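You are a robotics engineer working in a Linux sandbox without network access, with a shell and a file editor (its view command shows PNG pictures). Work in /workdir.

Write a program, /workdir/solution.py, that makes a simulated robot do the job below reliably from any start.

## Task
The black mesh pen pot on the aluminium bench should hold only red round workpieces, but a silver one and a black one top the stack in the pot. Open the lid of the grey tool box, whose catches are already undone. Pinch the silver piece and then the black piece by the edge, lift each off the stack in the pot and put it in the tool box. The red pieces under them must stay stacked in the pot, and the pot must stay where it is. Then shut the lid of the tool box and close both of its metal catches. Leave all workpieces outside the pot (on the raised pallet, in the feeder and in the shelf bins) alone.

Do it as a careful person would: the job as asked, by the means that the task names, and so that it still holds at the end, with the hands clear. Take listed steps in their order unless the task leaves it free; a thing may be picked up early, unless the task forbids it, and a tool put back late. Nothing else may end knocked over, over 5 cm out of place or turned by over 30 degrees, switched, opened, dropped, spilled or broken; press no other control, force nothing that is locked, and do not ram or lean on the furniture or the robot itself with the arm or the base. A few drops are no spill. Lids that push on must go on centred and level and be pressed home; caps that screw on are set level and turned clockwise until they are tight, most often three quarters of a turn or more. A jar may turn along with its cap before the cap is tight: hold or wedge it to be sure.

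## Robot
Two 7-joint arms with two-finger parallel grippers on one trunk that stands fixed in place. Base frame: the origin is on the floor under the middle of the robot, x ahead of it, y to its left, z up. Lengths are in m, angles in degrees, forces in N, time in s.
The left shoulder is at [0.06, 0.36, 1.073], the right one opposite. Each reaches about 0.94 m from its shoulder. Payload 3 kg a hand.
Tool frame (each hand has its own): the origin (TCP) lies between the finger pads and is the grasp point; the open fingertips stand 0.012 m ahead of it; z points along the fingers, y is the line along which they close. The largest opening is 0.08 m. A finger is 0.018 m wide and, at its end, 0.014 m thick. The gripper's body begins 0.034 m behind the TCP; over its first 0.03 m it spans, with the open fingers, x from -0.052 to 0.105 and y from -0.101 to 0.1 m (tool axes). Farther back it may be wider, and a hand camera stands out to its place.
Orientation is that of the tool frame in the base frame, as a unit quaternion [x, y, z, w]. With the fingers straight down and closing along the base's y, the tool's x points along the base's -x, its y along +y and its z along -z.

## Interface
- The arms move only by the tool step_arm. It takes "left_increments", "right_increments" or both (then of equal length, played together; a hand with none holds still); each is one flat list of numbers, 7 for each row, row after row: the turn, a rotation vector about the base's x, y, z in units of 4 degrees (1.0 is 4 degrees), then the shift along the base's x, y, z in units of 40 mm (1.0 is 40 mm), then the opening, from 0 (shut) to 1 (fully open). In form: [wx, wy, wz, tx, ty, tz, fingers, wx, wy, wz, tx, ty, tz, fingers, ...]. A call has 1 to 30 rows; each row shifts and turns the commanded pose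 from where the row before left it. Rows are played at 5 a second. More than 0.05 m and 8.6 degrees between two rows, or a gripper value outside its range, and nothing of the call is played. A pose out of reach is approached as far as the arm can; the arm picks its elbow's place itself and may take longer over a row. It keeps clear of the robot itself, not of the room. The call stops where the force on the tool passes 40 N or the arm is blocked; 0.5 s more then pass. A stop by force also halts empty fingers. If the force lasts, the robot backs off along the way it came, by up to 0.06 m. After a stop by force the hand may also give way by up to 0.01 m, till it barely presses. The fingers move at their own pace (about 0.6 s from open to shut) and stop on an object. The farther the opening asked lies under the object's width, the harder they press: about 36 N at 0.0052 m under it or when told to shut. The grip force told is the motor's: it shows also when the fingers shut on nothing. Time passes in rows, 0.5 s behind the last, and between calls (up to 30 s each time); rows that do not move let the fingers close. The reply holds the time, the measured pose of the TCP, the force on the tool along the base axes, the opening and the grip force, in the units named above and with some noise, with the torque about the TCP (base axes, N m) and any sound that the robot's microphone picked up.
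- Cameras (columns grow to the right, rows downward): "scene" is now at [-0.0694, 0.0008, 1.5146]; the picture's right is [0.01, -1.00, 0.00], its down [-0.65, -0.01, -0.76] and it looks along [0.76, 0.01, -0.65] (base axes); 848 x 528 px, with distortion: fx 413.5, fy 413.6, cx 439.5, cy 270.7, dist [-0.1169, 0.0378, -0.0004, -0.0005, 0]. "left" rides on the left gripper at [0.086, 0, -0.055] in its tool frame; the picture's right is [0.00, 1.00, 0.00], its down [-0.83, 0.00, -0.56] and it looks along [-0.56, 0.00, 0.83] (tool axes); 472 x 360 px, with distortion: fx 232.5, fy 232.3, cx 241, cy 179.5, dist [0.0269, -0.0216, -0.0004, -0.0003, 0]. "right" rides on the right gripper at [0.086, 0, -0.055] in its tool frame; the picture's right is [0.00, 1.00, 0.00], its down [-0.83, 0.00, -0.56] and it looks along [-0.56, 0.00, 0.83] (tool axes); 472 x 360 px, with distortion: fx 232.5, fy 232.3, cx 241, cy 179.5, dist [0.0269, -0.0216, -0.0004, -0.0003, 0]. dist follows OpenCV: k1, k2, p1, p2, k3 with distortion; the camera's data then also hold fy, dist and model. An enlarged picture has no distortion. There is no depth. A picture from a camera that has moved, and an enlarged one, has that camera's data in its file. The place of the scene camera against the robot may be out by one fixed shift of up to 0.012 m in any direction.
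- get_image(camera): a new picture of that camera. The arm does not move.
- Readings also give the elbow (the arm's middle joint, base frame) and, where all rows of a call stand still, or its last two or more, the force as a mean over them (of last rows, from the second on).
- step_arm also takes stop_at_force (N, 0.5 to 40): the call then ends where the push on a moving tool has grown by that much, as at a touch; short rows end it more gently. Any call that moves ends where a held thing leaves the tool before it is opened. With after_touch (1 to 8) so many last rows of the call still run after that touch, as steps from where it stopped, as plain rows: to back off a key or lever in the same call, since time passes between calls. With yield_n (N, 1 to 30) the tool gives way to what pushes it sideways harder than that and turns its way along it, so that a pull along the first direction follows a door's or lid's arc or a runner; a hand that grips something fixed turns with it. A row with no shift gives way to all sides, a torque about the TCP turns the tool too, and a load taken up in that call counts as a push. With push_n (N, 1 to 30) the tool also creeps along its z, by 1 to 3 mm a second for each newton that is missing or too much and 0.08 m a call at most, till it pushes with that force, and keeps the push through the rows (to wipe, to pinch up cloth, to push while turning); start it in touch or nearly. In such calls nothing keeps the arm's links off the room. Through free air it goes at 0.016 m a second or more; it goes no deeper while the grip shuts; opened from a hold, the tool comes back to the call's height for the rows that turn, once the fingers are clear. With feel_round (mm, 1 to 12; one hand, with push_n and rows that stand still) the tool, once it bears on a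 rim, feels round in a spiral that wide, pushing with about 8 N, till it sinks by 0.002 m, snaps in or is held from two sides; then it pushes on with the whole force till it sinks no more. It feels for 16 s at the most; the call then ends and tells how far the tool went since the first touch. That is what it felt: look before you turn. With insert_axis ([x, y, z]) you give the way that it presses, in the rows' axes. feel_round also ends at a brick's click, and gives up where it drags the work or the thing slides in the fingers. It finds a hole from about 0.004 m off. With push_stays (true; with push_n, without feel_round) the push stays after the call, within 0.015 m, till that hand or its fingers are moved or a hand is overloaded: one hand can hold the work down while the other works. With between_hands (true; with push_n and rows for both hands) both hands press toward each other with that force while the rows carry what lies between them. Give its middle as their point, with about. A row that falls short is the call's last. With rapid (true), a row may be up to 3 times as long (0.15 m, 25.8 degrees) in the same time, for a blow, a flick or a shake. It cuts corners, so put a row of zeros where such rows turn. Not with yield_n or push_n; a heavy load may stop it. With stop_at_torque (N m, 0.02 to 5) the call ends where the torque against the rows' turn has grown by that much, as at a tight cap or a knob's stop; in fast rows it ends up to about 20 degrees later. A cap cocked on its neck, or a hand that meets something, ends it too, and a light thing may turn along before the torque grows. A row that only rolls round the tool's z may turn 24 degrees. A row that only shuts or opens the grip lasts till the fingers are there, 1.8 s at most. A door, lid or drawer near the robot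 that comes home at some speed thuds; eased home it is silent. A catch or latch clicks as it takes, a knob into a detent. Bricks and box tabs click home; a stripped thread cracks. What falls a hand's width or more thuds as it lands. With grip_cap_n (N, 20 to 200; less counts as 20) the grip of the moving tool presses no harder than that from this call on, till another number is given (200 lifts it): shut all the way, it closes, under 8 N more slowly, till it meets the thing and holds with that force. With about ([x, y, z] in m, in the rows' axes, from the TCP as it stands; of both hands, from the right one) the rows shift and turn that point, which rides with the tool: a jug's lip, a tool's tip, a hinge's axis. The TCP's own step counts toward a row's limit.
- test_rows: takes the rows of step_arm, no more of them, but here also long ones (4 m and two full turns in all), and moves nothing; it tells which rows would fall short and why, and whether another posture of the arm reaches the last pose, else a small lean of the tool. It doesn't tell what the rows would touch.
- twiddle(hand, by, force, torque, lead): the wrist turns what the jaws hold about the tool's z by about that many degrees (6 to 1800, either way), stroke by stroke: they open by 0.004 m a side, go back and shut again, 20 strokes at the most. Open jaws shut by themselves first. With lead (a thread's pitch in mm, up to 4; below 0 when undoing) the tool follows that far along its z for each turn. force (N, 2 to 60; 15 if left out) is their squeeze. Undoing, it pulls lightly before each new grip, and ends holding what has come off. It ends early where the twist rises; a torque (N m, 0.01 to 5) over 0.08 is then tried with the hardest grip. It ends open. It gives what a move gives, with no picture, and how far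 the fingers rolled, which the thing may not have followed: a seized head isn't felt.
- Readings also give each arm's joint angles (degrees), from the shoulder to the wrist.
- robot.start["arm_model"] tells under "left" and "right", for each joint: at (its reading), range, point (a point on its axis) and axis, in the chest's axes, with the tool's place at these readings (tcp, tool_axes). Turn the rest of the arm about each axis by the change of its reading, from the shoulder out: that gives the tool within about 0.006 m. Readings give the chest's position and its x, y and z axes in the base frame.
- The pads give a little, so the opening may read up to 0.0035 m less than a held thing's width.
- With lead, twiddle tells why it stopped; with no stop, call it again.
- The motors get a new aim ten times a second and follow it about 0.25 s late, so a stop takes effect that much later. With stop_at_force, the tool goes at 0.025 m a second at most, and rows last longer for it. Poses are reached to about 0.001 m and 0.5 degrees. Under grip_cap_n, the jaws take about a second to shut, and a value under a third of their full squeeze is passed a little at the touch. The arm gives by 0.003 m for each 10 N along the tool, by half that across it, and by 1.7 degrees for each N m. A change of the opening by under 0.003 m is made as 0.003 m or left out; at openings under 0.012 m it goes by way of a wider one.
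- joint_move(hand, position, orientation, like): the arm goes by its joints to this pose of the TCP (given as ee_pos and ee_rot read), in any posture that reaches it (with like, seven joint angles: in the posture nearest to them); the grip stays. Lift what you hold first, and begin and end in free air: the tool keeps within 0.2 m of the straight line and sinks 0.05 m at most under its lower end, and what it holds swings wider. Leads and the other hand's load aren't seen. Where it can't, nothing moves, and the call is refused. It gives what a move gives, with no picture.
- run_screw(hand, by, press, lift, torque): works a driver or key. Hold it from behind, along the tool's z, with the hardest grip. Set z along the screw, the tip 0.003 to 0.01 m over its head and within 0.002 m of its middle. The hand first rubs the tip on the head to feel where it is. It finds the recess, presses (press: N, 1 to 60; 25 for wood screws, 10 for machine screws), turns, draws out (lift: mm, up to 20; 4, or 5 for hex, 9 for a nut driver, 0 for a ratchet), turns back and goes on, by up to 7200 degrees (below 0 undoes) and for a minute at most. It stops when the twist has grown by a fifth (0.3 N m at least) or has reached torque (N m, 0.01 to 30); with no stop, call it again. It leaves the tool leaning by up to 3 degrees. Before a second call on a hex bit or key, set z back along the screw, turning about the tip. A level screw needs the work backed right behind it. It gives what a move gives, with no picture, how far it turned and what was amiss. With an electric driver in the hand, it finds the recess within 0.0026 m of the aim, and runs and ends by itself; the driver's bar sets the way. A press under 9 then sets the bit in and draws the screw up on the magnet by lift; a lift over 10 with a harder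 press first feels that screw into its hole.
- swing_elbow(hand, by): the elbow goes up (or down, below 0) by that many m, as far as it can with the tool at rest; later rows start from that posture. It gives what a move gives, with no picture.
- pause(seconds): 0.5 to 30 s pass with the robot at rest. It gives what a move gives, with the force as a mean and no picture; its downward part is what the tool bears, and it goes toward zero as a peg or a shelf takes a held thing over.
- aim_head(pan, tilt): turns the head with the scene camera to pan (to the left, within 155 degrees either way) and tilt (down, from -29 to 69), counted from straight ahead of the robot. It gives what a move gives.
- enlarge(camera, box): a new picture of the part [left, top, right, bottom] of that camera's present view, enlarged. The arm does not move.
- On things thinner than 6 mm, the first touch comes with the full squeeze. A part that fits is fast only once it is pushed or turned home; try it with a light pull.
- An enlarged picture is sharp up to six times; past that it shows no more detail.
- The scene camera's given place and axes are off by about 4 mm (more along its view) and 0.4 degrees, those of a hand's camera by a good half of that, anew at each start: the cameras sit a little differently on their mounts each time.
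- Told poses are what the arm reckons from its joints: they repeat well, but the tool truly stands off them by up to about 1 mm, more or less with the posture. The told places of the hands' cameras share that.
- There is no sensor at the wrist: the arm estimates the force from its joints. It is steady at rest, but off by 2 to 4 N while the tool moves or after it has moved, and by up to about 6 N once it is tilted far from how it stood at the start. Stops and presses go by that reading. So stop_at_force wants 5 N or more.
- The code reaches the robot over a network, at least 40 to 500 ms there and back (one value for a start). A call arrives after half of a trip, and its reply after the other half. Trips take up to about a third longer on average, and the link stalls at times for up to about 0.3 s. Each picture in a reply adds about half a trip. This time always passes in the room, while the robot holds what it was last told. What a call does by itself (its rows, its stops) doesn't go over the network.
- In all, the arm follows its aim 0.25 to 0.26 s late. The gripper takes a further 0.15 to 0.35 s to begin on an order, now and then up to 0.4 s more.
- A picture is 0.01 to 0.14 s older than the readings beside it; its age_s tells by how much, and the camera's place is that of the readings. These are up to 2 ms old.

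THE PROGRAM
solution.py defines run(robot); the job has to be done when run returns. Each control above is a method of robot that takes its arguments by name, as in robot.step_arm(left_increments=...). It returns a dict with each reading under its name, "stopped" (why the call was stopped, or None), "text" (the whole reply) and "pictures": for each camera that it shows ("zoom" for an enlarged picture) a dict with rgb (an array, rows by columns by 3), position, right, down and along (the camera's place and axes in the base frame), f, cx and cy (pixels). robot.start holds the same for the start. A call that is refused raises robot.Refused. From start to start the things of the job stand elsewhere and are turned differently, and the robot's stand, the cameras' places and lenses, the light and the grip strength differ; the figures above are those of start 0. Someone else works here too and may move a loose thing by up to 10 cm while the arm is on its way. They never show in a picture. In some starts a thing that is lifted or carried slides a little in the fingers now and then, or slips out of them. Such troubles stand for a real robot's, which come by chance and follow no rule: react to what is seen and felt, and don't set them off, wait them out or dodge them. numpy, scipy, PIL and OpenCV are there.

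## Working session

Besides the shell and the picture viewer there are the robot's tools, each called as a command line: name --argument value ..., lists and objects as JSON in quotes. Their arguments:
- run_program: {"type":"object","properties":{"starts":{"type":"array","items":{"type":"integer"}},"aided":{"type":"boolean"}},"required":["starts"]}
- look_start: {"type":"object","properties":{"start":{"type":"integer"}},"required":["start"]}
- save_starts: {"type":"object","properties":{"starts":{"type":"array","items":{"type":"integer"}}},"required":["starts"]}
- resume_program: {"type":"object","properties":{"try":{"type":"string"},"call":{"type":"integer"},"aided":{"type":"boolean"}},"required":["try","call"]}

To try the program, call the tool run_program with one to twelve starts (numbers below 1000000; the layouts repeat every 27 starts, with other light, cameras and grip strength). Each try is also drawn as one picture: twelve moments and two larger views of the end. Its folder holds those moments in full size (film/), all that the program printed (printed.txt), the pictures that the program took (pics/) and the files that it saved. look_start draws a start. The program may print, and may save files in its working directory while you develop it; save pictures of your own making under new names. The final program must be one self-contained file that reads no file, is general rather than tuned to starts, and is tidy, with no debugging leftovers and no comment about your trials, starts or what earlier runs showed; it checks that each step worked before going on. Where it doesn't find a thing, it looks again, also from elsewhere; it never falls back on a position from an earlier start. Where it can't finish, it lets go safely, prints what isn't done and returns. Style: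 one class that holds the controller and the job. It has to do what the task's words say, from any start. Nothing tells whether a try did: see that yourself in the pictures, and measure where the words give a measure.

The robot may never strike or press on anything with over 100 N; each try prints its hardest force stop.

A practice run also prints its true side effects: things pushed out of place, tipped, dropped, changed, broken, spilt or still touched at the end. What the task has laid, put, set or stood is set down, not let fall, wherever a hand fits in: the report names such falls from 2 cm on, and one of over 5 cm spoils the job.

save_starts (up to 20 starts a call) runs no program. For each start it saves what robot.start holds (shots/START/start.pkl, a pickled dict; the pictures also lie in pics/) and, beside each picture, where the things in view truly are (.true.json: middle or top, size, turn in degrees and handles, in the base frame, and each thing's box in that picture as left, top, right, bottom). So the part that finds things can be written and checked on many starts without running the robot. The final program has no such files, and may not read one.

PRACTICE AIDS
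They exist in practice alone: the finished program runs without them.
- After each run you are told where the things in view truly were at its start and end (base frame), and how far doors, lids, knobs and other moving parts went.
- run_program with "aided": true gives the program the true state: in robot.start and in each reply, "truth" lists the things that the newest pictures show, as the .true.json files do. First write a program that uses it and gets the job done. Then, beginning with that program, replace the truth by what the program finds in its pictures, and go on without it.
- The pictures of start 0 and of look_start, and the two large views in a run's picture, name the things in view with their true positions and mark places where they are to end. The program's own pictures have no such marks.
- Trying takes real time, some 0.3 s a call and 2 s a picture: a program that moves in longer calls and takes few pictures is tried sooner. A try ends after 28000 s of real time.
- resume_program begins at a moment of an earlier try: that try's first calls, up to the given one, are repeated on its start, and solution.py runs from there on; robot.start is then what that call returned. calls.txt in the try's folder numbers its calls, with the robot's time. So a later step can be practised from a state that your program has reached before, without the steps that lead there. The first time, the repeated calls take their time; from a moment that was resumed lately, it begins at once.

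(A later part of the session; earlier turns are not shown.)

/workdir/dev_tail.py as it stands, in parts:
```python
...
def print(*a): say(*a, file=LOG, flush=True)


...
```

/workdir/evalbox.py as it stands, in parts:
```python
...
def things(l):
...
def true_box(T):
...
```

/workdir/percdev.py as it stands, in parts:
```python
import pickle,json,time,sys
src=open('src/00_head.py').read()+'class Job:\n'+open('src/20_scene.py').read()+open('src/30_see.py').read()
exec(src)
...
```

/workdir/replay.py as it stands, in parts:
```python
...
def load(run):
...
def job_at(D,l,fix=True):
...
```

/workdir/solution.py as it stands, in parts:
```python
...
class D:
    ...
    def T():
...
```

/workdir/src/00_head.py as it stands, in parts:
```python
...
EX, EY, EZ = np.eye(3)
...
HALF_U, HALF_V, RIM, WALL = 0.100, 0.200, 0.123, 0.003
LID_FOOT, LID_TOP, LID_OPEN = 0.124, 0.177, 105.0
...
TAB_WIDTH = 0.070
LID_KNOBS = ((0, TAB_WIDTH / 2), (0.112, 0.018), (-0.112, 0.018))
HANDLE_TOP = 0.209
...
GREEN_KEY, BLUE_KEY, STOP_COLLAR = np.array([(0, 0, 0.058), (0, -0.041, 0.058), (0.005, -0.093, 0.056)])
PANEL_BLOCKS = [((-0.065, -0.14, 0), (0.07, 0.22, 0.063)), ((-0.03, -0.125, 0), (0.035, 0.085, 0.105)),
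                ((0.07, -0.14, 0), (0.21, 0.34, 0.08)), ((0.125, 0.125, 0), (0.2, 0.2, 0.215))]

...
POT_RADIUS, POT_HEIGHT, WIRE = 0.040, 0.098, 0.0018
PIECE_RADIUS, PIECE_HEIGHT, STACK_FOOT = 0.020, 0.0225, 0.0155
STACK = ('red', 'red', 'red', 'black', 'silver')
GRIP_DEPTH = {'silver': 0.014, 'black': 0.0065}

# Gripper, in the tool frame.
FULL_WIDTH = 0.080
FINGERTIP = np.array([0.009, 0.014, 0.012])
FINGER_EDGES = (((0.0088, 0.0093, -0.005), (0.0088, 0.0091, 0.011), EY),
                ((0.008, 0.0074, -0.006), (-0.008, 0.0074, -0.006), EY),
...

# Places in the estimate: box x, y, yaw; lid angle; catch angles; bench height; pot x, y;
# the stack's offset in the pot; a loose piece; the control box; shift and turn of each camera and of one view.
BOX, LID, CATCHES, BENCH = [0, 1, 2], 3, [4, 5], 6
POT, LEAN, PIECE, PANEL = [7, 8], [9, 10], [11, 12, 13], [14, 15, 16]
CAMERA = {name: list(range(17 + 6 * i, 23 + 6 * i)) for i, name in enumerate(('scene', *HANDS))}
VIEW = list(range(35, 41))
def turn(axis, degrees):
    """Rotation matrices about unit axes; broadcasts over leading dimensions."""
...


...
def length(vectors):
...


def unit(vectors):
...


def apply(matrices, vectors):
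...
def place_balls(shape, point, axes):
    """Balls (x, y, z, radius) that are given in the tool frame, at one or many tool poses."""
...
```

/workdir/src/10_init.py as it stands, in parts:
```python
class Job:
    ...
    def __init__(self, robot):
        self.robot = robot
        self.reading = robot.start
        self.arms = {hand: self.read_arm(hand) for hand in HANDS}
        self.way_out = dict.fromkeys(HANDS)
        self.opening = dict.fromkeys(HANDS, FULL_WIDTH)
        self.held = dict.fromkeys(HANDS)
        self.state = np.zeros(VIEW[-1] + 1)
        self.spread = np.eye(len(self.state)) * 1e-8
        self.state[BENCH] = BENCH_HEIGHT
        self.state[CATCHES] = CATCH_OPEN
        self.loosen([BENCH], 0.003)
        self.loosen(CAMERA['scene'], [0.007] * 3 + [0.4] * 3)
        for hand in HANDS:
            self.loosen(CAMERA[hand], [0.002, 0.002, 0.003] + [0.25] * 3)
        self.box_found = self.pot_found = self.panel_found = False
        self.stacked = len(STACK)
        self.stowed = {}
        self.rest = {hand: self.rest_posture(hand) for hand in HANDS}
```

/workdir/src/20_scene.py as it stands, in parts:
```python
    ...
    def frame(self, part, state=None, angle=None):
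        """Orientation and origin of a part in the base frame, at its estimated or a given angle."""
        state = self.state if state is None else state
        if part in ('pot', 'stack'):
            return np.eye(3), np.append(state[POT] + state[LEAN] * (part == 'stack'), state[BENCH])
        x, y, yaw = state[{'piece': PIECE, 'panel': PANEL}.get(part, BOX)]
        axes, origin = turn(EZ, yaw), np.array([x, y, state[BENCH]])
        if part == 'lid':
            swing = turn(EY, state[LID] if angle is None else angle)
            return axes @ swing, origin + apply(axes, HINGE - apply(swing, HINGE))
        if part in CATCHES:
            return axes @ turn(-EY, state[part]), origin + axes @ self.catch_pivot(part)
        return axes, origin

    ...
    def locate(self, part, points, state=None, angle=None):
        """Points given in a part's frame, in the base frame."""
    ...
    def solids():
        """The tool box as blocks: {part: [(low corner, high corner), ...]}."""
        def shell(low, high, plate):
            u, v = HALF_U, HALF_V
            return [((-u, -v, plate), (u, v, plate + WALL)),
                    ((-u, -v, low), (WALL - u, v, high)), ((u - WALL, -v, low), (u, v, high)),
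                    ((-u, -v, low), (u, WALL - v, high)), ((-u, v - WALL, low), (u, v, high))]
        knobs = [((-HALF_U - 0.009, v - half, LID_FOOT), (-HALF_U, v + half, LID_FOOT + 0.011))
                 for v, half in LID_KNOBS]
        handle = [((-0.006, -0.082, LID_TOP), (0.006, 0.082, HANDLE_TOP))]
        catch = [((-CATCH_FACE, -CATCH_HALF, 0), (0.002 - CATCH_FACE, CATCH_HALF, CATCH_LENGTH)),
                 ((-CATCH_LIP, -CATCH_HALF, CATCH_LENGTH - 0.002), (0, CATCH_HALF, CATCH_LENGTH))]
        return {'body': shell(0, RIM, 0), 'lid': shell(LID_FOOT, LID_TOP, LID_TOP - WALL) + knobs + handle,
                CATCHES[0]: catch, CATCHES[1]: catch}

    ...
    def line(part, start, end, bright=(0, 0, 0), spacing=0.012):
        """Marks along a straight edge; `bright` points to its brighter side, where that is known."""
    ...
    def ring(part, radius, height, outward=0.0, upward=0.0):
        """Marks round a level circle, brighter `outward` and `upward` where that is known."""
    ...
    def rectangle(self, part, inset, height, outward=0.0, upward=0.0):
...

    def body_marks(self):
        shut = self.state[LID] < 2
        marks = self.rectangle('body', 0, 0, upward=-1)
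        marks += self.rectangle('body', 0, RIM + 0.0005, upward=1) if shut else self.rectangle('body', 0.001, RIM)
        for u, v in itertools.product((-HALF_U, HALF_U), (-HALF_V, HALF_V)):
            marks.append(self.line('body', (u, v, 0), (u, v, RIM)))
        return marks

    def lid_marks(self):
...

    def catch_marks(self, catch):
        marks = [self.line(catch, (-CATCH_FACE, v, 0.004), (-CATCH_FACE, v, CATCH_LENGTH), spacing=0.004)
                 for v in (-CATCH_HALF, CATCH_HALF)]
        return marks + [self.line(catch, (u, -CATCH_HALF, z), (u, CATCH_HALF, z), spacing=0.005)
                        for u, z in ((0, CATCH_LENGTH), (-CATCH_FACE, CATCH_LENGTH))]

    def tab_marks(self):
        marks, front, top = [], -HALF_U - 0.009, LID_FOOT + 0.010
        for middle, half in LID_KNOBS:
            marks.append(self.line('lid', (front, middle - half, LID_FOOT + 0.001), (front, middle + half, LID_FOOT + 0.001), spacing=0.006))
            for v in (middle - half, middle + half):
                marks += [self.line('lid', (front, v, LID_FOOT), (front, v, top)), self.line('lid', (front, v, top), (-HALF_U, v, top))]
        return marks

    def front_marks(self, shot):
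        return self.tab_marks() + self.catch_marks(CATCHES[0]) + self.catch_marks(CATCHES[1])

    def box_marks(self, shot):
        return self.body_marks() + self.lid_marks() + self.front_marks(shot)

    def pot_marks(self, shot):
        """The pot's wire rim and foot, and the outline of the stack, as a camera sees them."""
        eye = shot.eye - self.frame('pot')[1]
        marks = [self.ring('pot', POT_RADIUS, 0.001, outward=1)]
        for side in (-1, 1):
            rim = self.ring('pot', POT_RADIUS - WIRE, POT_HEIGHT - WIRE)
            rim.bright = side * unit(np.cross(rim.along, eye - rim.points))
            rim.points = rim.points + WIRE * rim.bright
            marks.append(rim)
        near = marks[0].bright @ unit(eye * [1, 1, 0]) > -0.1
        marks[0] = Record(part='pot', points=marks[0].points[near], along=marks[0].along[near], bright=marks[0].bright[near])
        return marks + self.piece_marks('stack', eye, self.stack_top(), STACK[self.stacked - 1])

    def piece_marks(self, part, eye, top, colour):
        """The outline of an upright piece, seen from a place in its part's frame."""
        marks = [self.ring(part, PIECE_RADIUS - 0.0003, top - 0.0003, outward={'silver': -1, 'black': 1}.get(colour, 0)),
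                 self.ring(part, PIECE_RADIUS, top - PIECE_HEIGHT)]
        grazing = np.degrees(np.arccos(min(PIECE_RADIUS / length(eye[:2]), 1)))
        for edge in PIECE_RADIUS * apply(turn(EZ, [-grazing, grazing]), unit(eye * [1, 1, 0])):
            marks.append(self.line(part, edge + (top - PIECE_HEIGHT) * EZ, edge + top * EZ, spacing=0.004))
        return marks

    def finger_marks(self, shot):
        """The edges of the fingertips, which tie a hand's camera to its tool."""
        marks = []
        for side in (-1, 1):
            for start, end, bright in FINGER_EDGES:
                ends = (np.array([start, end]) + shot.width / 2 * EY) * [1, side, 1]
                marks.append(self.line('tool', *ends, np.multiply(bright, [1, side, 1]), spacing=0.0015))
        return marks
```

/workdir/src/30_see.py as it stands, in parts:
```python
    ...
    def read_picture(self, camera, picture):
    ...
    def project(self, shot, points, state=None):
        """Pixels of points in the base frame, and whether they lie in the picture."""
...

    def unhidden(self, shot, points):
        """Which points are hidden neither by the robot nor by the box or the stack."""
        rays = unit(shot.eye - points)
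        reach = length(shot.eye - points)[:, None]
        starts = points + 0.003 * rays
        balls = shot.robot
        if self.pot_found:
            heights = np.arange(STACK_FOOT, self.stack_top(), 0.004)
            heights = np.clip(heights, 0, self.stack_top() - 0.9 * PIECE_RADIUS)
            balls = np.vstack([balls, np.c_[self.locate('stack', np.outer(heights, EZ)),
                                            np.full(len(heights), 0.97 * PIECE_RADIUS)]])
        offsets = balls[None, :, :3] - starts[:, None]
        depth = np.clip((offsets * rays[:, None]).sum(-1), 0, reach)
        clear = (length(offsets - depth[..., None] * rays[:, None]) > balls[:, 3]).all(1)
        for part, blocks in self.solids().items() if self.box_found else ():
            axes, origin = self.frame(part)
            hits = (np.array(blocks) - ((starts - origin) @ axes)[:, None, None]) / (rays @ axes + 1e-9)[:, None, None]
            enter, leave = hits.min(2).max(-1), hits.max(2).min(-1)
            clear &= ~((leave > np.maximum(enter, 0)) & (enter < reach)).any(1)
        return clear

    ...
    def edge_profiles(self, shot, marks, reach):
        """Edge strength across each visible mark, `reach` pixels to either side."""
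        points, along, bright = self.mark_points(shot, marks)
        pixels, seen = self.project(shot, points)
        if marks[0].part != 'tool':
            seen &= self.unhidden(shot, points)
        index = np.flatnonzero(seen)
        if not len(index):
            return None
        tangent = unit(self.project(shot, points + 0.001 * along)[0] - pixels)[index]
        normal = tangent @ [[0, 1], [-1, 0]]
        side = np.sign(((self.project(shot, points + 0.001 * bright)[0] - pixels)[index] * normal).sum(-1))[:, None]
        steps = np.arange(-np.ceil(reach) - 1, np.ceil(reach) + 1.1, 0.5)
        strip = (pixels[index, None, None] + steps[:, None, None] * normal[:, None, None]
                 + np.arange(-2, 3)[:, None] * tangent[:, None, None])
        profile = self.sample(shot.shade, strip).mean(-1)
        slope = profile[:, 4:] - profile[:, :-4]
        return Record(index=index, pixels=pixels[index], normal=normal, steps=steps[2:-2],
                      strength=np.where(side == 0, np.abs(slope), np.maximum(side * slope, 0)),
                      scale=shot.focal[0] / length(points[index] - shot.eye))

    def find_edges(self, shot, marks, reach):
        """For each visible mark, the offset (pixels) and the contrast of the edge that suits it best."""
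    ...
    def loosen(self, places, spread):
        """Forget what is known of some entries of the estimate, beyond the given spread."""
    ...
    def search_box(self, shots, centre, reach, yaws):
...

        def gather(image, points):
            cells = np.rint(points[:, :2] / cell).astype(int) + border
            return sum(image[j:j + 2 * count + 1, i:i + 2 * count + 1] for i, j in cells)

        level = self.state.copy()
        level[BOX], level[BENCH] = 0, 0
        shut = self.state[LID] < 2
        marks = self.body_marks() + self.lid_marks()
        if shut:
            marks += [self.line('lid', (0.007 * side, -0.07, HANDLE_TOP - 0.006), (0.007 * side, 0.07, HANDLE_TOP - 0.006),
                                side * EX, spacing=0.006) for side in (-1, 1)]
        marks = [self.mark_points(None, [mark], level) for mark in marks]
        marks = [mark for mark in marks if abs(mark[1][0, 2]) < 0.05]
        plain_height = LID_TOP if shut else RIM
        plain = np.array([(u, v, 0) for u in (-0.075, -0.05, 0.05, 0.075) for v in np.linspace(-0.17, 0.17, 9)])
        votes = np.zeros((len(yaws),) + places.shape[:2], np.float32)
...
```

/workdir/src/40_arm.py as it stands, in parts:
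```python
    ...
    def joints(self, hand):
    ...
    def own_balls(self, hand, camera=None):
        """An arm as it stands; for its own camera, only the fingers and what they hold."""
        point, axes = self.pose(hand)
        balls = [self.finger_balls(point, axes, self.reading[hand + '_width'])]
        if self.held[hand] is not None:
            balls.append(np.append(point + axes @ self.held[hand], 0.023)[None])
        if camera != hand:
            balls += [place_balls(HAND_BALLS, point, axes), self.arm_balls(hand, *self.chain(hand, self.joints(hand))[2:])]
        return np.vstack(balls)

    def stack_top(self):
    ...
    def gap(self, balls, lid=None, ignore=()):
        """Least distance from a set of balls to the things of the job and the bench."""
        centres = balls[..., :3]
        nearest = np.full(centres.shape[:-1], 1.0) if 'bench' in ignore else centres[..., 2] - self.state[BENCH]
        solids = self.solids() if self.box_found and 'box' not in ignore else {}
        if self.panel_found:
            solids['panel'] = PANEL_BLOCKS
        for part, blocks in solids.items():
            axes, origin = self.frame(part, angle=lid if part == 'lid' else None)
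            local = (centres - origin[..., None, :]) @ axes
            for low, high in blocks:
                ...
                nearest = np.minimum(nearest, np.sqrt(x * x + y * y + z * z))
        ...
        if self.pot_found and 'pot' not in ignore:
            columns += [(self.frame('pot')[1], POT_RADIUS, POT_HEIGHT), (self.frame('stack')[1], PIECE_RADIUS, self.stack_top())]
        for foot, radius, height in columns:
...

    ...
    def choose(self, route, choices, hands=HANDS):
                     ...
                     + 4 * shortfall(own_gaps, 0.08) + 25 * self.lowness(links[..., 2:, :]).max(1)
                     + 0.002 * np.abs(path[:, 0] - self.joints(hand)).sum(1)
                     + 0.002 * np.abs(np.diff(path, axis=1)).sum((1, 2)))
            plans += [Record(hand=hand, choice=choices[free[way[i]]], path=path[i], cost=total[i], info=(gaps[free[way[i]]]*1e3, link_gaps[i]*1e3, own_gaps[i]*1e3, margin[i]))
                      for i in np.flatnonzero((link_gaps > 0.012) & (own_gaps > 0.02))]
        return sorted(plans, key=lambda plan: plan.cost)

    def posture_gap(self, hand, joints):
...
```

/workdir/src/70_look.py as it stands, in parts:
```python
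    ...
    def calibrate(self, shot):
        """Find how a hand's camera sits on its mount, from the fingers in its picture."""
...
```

View /workdir/v/a.png

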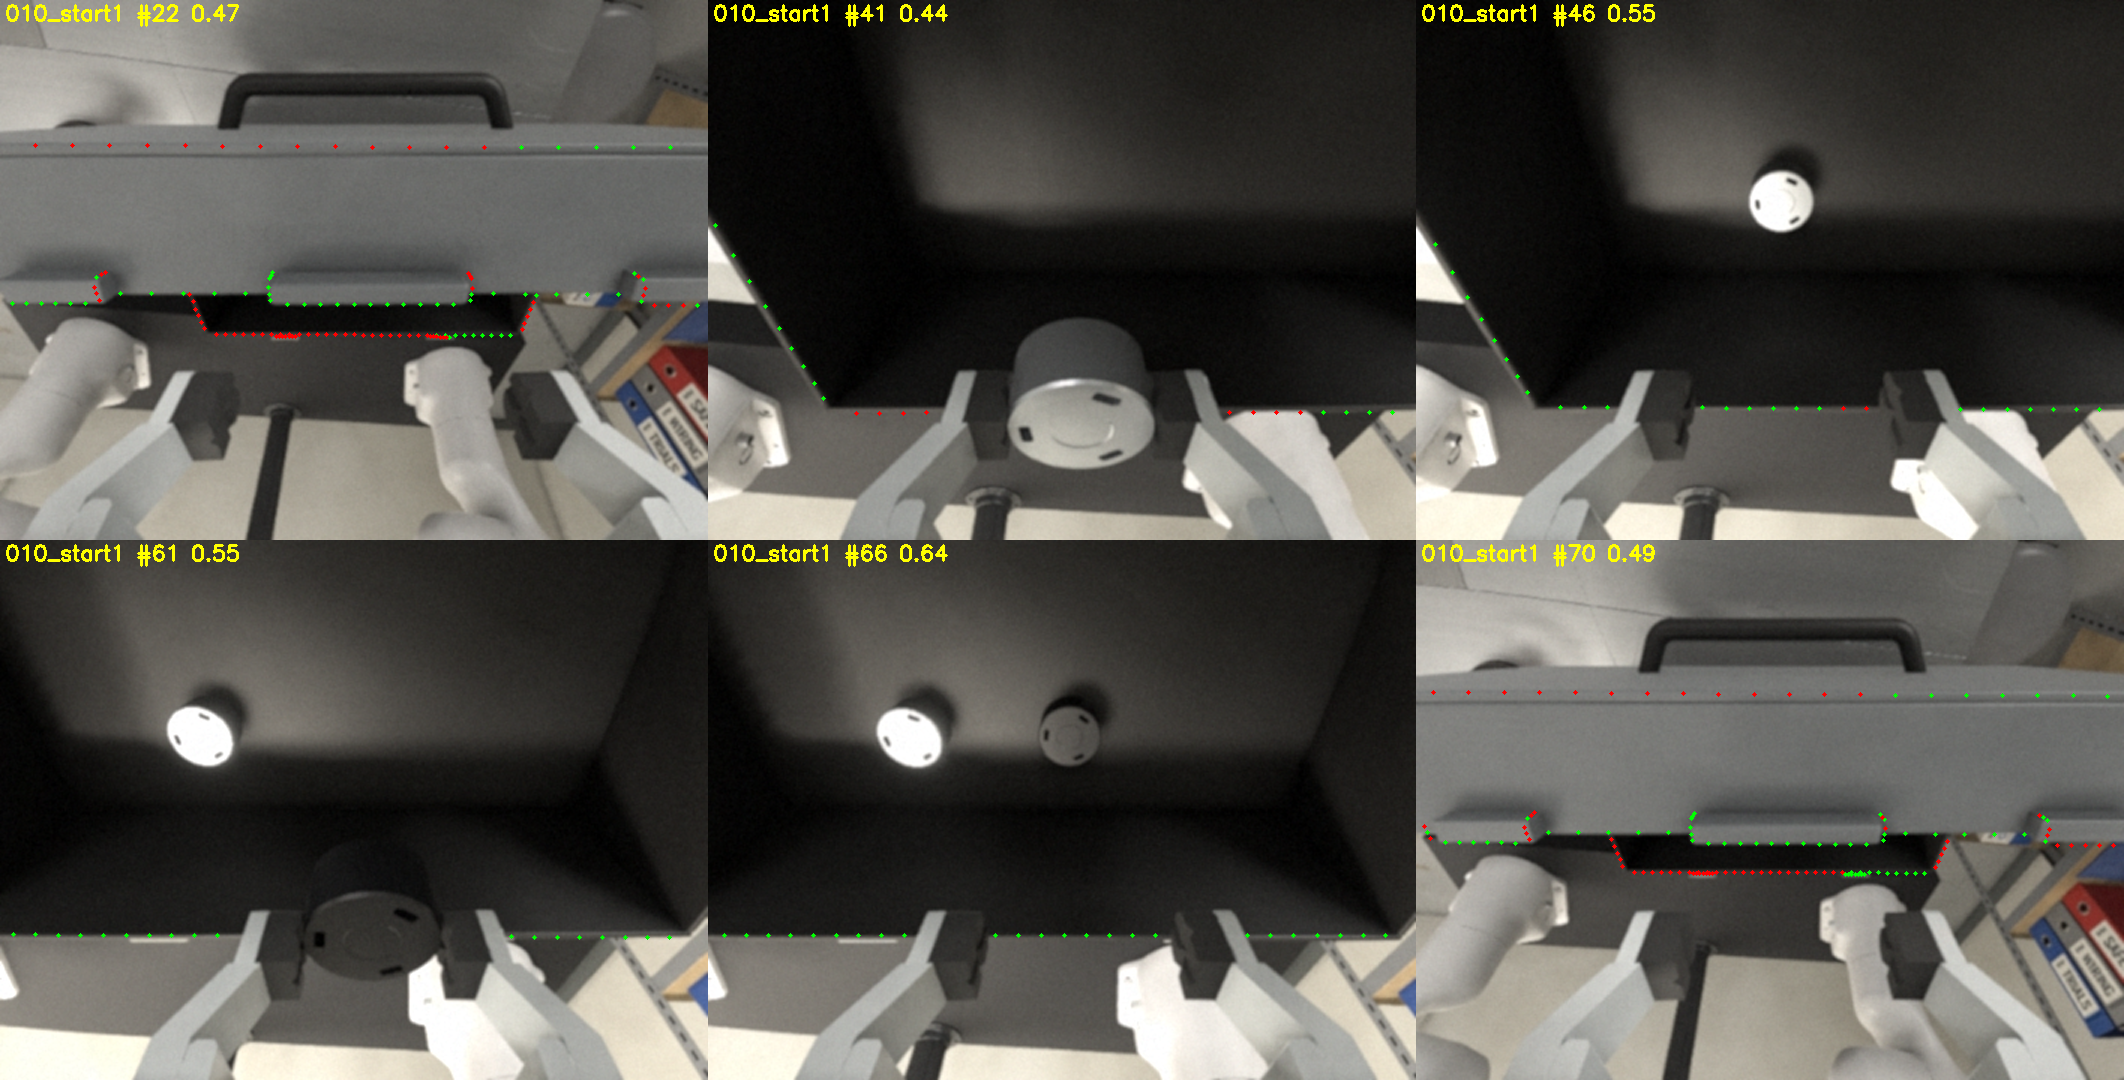

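```bash
cd /workdir; export OMP_NUM_THREADS=1; cat > linefit.py <<'EOF'
from evalbox import *
import collections
acc=collections.defaultdict(list)
for run in sys.argv[1:]:
    D=load(run); T={}
    j0=Job(Record(start=D['start']))
    for h in HANDS: j0.calibrate(j0.read_picture(h,D['start']['pictures'][h]))
    for l in D['looks']:
        T.update({t['name']:t for t in things(l)})
        if l['tag']!='box' or l['camera']=='scene': continue
        j=job_at(D,l); j.state[BENCH]=0.78; j.state[BOX]=true_box(T); j.state[17:]=j0.state[17:]
        shot=j.read_picture(l['camera'],l['picture'])
        for m in j.box_marks(shot):
            if len(m.points)<3: continue
            e=j.find_edges(shot,[m],6)
            if e is None or len(e.index)<3 or e.scale.mean()<700: continue
            g=e.contrast>0.8
            mid=m.points.mean(0); key=(str(m.part), 'open' if j.state[LID]>2 else 'shut', tuple(np.round(mid*1e3,1)), int(np.argmax(abs(m.along[0]))))
            P=j.locate(m.part,m.points)[e.index]; A=j.frame(m.part)[0]
            J=np.stack([((j.project(shot,P+1e-3*A[:,k])[0]-e.pixels)*e.normal).sum(-1) for k in range(3)],-1)
            if g.sum()<2: acc[key].append(None); continue
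            s=e.scale[g].mean()/1e3
            acc[key].append((*(J[g].mean(0)/s),np.median(e.offset[g])/s,g.mean()))
for k,v in sorted(acc.items()):
    n=len(v); v=np.array([x for x in v if x is not None])
    if len(v)<6: continue
    w=np.ones(len(v))
    for _ in range(10):
        x=np.linalg.solve((v[:,:3].T*w)@v[:,:3]+0.5*np.eye(3),(v[:,:3].T*w)@v[:,3]); r=v[:,3]-v[:,:3]@x; w=1/(1+(r/1.0)**2)
    print(k[0],k[1],[float(a) for a in k[2]],'uvz'[k[3]],'n %d/%d'%(len(v),n),'shift',np.round(x,1),'mad %.1f'%np.median(abs(r)),'cov %.2f'%v[:,4].mean())
EOF
python3 linefit.py 010_start1 010_start3 010_start9 010_start16 012_start29 012_start8 012_start14 012_start26 012_start20 009_start23
```

```text
4 shut [-7.5, -19.0, 25.5] z n 41/41 shift [-0.  -0.2 -0. ] mad 1.0 cov 0.96
4 shut [-7.5, 0.0, 47.0] v n 24/24 shift [-0.   0.   0.5] mad 0.5 cov 0.97
4 shut [-7.5, 19.0, 25.5] z n 29/32 shift [0.6 1.5 0. ] mad 1.0 cov 0.88
4 shut [0.0, 0.0, 47.0] v n 39/40 shift [ 0.3 -0.  -0.6] mad 1.7 cov 0.96
5 shut [-7.5, -19.0, 25.5] z n 32/33 shift [ 0.6 -1.3  0. ] mad 1.0 cov 0.78
5 shut [-7.5, 0.0, 47.0] v n 24/24 shift [-0.4  0.   0.1] mad 0.6 cov 0.96
5 shut [-7.5, 19.0, 25.5] z n 40/40 shift [ 1.5  0.9 -0. ] mad 0.7 cov 0.97
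5 shut [0.0, 0.0, 47.0] v n 41/41 shift [ 1.3 -0.  -1.3] mad 1.4 cov 0.98
body open [-99.0, -0.0, 123.0] v n 28/28 shift [ 0.1 -0.  -2.1] mad 0.7 cov 0.91
body open [-0.0, -199.0, 123.0] u n 6/6 shift [ 0.   1.2 -1.3] mad 0.6 cov 1.00
body open [0.0, 199.0, 123.0] u n 14/14 shift [ 0.  -0.5 -0.7] mad 1.0 cov 0.91
body open [99.0, 0.0, 123.0] v n 15/15 shift [ 0.3 -0.  -0.8] mad 0.8 cov 0.99
body shut [-100.0, -200.0, 61.5] z n 23/24 shift [ 1.7  0.5 -0. ] mad 0.8 cov 0.95
body shut [-100.0, -0.0, 0.0] v n 53/53 shift [1.5 0.  0.9] mad 1.2 cov 0.93
body shut [-100.0, -0.0, 123.5] v n 49/52 shift [1.4 0.  0.7] mad 0.8 cov 0.96
body shut [-100.0, 200.0, 61.5] z n 25/26 shift [ 2.1 -1.4 -0. ] mad 0.9 cov 0.96
lid open [-109.0, -112.0, 125.0] v n 19/20 shift [1.8 0.  1.1] mad 0.8 cov 0.91
lid open [-109.0, -94.0, 129.0] z n 18/20 shift [1.1 0.3 0. ] mad 0.8 cov 0.96
lid open [-109.0, -35.0, 129.0] z n 20/20 shift [ 0.5 -0.   0. ] mad 0.8 cov 0.85
lid open [-109.0, -0.0, 125.0] v n 20/20 shift [ 0.5 -0.   1.2] mad 0.5 cov 0.94
lid open [-109.0, 35.0, 129.0] z n 18/20 shift [ 0.4 -0.2 -0. ] mad 0.6 cov 0.94
lid open [-109.0, 94.0, 129.0] z n 17/20 shift [ 1.4 -0.6  0. ] mad 0.9 cov 0.90
lid open [-109.0, 112.0, 125.0] v n 16/20 shift [1.7 0.  0.9] mad 1.2 cov 0.98
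lid open [-109.0, 130.0, 129.0] z n 6/10 shift [ 0.7 -0.8 -0. ] mad 1.9 cov 0.94
lid open [-104.5, -94.0, 134.0] u n 14/20 shift [ 0.  -1.   0.2] mad 0.6 cov 0.95
lid open [-104.5, -35.0, 134.0] u n 8/8 shift [ 0.   0.4 -0.2] mad 0.6 cov 0.88
lid open [-104.5, 35.0, 134.0] u n 8/8 shift [ 0.  -0.7 -0.5] mad 0.7 cov 0.92
lid open [-104.5, 94.0, 134.0] u n 18/20 shift [-0.  -0.5  1.2] mad 0.7 cov 0.94
lid open [-99.5, 0.0, 176.5] v n 20/20 shift [ 0.6  0.  -0.1] mad 0.5 cov 0.98
lid open [-99.0, -0.0, 124.0] v n 20/20 shift [1.1 0.  0.7] mad 0.4 cov 0.93
lid open [-0.0, -199.0, 124.0] u n 7/7 shift [-0.   1.6  0.4] mad 1.1 cov 0.97
lid open [0.0, 199.0, 124.0] u n 10/10 shift [-0.   0.2  0.6] mad 1.0 cov 0.98
lid open [99.0, 0.0, 124.0] v n 15/15 shift [ 0.6  0.  -1.1] mad 0.3 cov 0.98
lid shut [-109.0, -130.0, 129.0] z n 20/22 shift [ 1.9 -0.4 -0. ] mad 1.1 cov 0.95
lid shut [-109.0, -112.0, 125.0] v n 23/28 shift [ 1.3 -0.  -0. ] mad 0.7 cov 0.92
lid shut [-109.0, -94.0, 129.0] z n 31/33 shift [0.7 0.5 0. ] mad 0.8 cov 0.98
lid shut [-109.0, -35.0, 129.0] z n 29/35 shift [-0.  -0.3 -0. ] mad 0.6 cov 0.95
lid shut [-109.0, -0.0, 125.0] v n 44/47 shift [ 0.2 -0.   0.5] mad 0.6 cov 0.97
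lid shut [-109.0, 35.0, 129.0] z n 29/35 shift [ 0.2 -0.1  0. ] mad 0.8 cov 0.94
lid shut [-109.0, 94.0, 129.0] z n 27/32 shift [ 0.7 -0.5  0. ] mad 0.8 cov 1.00
lid shut [-109.0, 112.0, 125.0] v n 20/26 shift [ 1.4 -0.   0.1] mad 0.8 cov 0.97
lid shut [-109.0, 130.0, 129.0] z n 18/20 shift [ 1.3  0.3 -0. ] mad 0.7 cov 0.96
lid shut [-104.5, -130.0, 134.0] u n 10/11 shift [ 0.  -0.2 -0.5] mad 1.0 cov 0.87
lid shut [-104.5, -94.0, 134.0] u n 19/21 shift [-0.   0.3 -0.4] mad 0.5 cov 0.96
lid shut [-104.5, -35.0, 134.0] u n 18/23 shift [ 0.   0.2 -0.2] mad 0.8 cov 0.94
lid shut [-104.5, 35.0, 134.0] u n 21/23 shift [ 0.  -0.4 -0.8] mad 1.2 cov 0.95
lid shut [-104.5, 94.0, 134.0] u n 18/18 shift [ 0.  -0.6  0.4] mad 0.8 cov 0.96
lid shut [-104.5, 130.0, 134.0] u n 6/7 shift [-0.  -0.7 -0.6] mad 0.7 cov 0.83
lid shut [-100.0, -200.0, 150.5] z n 11/12 shift [ 0.9 -0.2 -0. ] mad 0.8 cov 1.00
lid shut [-100.0, 200.0, 150.5] z n 6/10 shift [ 0.6 -0.5  0. ] mad 1.5 cov 0.88
lid shut [-99.5, 0.0, 176.5] v n 48/48 shift [-0.   0.   0.8] mad 0.6 cov 0.91
```

```bash
cd /workdir; cp -r src src_v1; python3 - <<'EOF'
import re
def sub(f,a,b,n=1):
    s=open(f).read(); assert s.count(a)>=1,(f,a); open(f,'w').write(s.replace(a,b) if n==0 else s.replace(a,b,n))
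H='src/00_head.py'
sub(H,"LID_KNOBS = ((0, TAB_WIDTH / 2), (0.112, 0.018), (-0.112, 0.018))","LID_KNOBS = ((-0.1088, 0, TAB_WIDTH / 2), (-0.1075, 0.112, 0.018), (-0.1075, -0.112, 0.018))")
sub(H,"""((-0.03, -0.125, 0), (0.035, 0.085, 0.105)),
""","""((-0.025, -0.07, 0), (0.035, 0.08, 0.07)),
                ((-0.02, 0.035, 0), (0.035, 0.08, 0.085)), ((-0.025, -0.12, 0), (0.03, -0.066, 0.105)),
""")
sub(H,"""GRIP_DEPTH = {'silver': 0.014, 'black': 0.0065}
""","""TO_MOVE = ('silver', 'black')
""")
sub(H,"FULL_WIDTH = 0.080\n","FULL_WIDTH = 0.080\nLENS, LENS_AXIS = np.array([(0.086, 0, -0.055), (-0.56, 0, 0.83)])\n")
sub(H,"""# Places in the estimate: box x, y, yaw; lid angle; catch angles; bench height; pot x, y;
# the stack's offset in the pot; a loose piece; the control box; shift and turn of each camera and of one view.
BOX, LID, CATCHES, BENCH = [0, 1, 2], 3, [4, 5], 6
POT, LEAN, PIECE, PANEL = [7, 8], [9, 10], [11, 12, 13], [14, 15, 16]
""","""# Places in the estimate: box x, y, yaw; lid angle; catch angles; bench height; pot x, y; x, y, z, yaw and
# tilt of the piece in question; control box x, y, yaw; shift and turn of each camera and of one view.
BOX, LID, CATCHES, BENCH = [0, 1, 2], 3, [4, 5], 6
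POT, PIECE, PANEL = [7, 8], [9, 10, 11, 12, 13], [14, 15, 16]
""")
I='src/10_init.py'
sub(I,"self.loosen([BENCH], 0.003)","self.loosen([BENCH], 0.001)")
sub(I,"""        self.stacked = len(STACK)
        self.stowed = {}
""","""        self.stacked = len(STACK)
        self.stowed = {}
        self.dropped_at = self.tidy_shots = None
        self.clicked = False
""")
S='src/20_scene.py'
sub(S,"""        if part in ('pot', 'stack'):
            return np.eye(3), np.append(state[POT] + state[LEAN] * (part == 'stack'), state[BENCH])
        x, y, yaw = state[{'piece': PIECE, 'panel': PANEL}.get(part, BOX)]
""","""        if part == 'pot':
            return np.eye(3), np.append(state[POT], state[BENCH])
        if part == 'piece':
            *middle, yaw, tilt = state[PIECE]
            return turn(EZ, yaw) @ turn(EY, tilt), np.array(middle)
        x, y, yaw = state[PANEL if part == 'panel' else BOX]
""")
sub(S,"""        knobs = [((-HALF_U - 0.009, v - half, LID_FOOT), (-HALF_U, v + half, LID_FOOT + 0.011))
                 for v, half in LID_KNOBS]
""","""        knobs = [((front, v - half, LID_FOOT), (-HALF_U, v + half, LID_FOOT + 0.011)) for front, v, half in LID_KNOBS]
""")
s=open(S).read()
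a=s.index("    def body_marks(self):"); b=s.index("    def catch_marks")
s=s[:a]+'''    def corner_marks(self, part, low, high):
        return [self.line(part, (u, v, low), (u, v, high))
                for u in (0.0012 - HALF_U, HALF_U - 0.0012) for v in (0.0007 - HALF_V, HALF_V - 0.0007)]

    def shell_marks(self):
        """The edges of the box's body and lid; shut, they have a dark seam between them."""
        marks = self.rectangle('body', 0.0013, 0.0005, upward=-1) + self.rectangle('lid', 0.0005, LID_TOP)
        if self.state[LID] < 2:
            marks += self.rectangle('body', 0.0013, RIM + 0.001, upward=1)
        else:
            marks += self.rectangle('body', 0.0022, RIM - 0.001, outward=1) + self.rectangle('lid', 0.0017, LID_FOOT)
        return marks + self.corner_marks('body', 0, RIM) + self.corner_marks('lid', LID_FOOT, LID_TOP)

'''+s[b:]
a=s.index("    def tab_marks(self):"); b=s.index("    def finger_marks")
s=s[:a]+'''    def front_marks(self, shot):
        """The tab and the knobs on the lid, and the catches."""
        marks, low, top = [], LID_FOOT + 0.0015, LID_FOOT + 0.0098
        for front, middle, half in LID_KNOBS:
            marks.append(self.line('lid', (front, middle - half, low), (front, middle + half, low), spacing=0.006))
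            for v in (middle - half, middle + half):
                marks += [self.line('lid', (front, v, LID_FOOT), (front, v, top)),
                          self.line('lid', (front, v, top), (-HALF_U, v, top))]
        return marks + self.catch_marks(CATCHES[0]) + self.catch_marks(CATCHES[1])

    def box_marks(self, shot):
        return self.shell_marks() + self.front_marks(shot)

    @staticmethod
    def only(mark, kept):
        return Record(part=mark.part, points=mark.points[kept], along=mark.along[kept], bright=mark.bright[kept])

    def pot_marks(self, shot):
        """The near half of the pot's foot, and both sides of its wire rim."""
        eye = shot.eye - self.frame('pot')[1]
        foot = self.ring('pot', POT_RADIUS, 0.001, outward=1)
        marks = [self.only(foot, foot.bright @ unit(eye * [1, 1, 0]) > -0.1)]
        for side in (-1, 1):
            rim = self.ring('pot', POT_RADIUS - WIRE, POT_HEIGHT - WIRE)
            rim.bright = side * unit(np.cross(rim.along, eye - rim.points))
            rim.points = rim.points + WIRE * rim.bright
            marks.append(rim)
        return marks

    def piece_marks(self, shot):
        """The edges of a piece that face a camera."""
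        axes, middle = self.frame('piece')
        eye = (shot.eye - middle) @ axes
        near = np.copysign(PIECE_HEIGHT / 2, eye[2])
        far_end = self.ring('piece', PIECE_RADIUS, -near)
        marks = [self.ring('piece', PIECE_RADIUS - 0.0003, 0.975 * near),
                 self.only(far_end, far_end.points[:, :2] @ eye[:2] > PIECE_RADIUS ** 2)]
        if length(eye[:2]) > 0.25 * abs(eye[2]) + PIECE_RADIUS:
            grazing = np.degrees(np.arccos(PIECE_RADIUS / length(eye[:2])))
            for edge in PIECE_RADIUS * apply(turn(EZ, [-grazing, grazing]), unit(eye * [1, 1, 0])):
                marks.append(self.line('piece', edge - near * EZ, edge + near * EZ, spacing=0.004))
        return marks

'''+s[b:]
open(S,'w').write(s)
E='src/30_see.py'
sub(E,"""            heights = np.arange(STACK_FOOT, self.stack_top(), 0.004)
            heights = np.clip(heights, 0, self.stack_top() - 0.9 * PIECE_RADIUS)
            balls = np.vstack([balls, np.c_[self.locate('stack', np.outer(heights, EZ)),
                                            np.full(len(heights), 0.97 * PIECE_RADIUS)]])
""","""            heights = np.linspace(STACK_FOOT, self.stack_top() - 0.8 * PIECE_RADIUS, 15)
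            stack = np.c_[self.locate('pot', np.outer(heights, EZ)), np.full(len(heights), 0.97 * PIECE_RADIUS)]
            balls = np.vstack([balls, stack]) if behind_stack else balls
""")
sub(E,"def unhidden(self, shot, points):","def unhidden(self, shot, points, behind_stack=True):")
sub(E,"""        if self.pot_found:
            heights""","""        if self.pot_found and behind_stack:
            heights""")
sub(E,"balls = np.vstack([balls, stack]) if behind_stack else balls","balls = np.vstack([balls, stack])")
sub(E,"seen &= self.unhidden(shot, points)","seen &= self.unhidden(shot, points, marks[0].part != 'piece')")
sub(E,"marks = self.body_marks() + self.lid_marks()","marks = self.shell_marks()")
A='src/40_arm.py'
sub(A,"""        if self.held[hand] is not None:
            balls.append(np.append(point + axes @ self.held[hand], 0.023)[None])
        if camera != hand:""","""        if camera != hand:""")
sub(A,"for its own camera, only the fingers and what they hold.","for its own camera, only the fingers.")
sub(A,"""            columns += [(self.frame('pot')[1], POT_RADIUS, POT_HEIGHT), (self.frame('stack')[1], PIECE_RADIUS, self.stack_top())]""",
"""            columns += [(self.state[POT], POT_RADIUS, POT_HEIGHT), (self.state[POT], PIECE_RADIUS, self.stack_top())]""")
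sub(A,"""        if self.held[hand] is not None:
            balls.append(place_balls(np.append(self.held[hand], 0.024)[None], tcp, tool))""","""        if self.held[hand]:
            balls.append(place_balls(np.append(self.held[hand].middle, 0.024)[None], tcp, tool))""")
sub(A,"""                     + 0.002 * np.abs(path[:, 0] - self.joints(hand)).sum(1)
""","")
sub(A,"""        return sorted(plans, key=lambda plan: plan.cost)
""","""        return sorted(plans, key=lambda plan: self.effort(plan, self.joints(plan.hand)))

    @staticmethod
    def effort(plan, joints):
        \"\"\"The cost of a plan together with the way to its start from a posture.\"\"\"
        return plan.cost + 0.003 * np.abs(plan.path[0] - joints).sum()
""")
EOF
grep -n "held\b\|held\[" src/*.py | head -40
```

```text
src/10_init.py:13:        self.held = dict.fromkeys(HANDS)
src/40_arm.py:195:        if self.held[hand]:
src/40_arm.py:196:            balls.append(place_balls(np.append(self.held[hand].middle, 0.024)[None], tcp, tool))
src/50_routes.py:55:        route.held, route.upright = ((top - PIECE_HEIGHT / 2) * EZ - grip) @ axes, axes[2]
src/50_routes.py:58:    def stow_route(self, held, upright, u, v, yaw, lean, side_lean):
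src/50_routes.py:59:        """Set a piece on the box's floor; `held` is its middle and `upright` its axis, in the tool frame."""
src/50_routes.py:63:        point = middle - axes @ held
src/50_routes.py:82:    def stow_plans(self, hand, held, upright):
src/50_routes.py:83:        choices = [(held, upright, u, v, yaw + skew, lean, side_lean) for u, v, yaw, skew, lean, side_lean in itertools.product(
src/50_routes.py:96:                for stow in self.stow_plans(plan.hand, route.held, route.upright)[:1]:
src/60_move.py:61:        if self.held[hand] is not None and abs(self.reading[hand + '_width'] - 2 * PIECE_RADIUS) > 0.006:
src/60_move.py:62:            self.held[hand] = None
src/80_job.py:15:        if self.held[hand] is None and self.opening[hand] != way.opening:
src/80_job.py:57:        self.held[hand] = way.held
src/80_job.py:66:        plan, way = self.approach(self.stow_plans(hand, self.held[hand], upright), self.stow_route, self.watch_box)
src/80_job.py:73:        self.held[hand] = None
```

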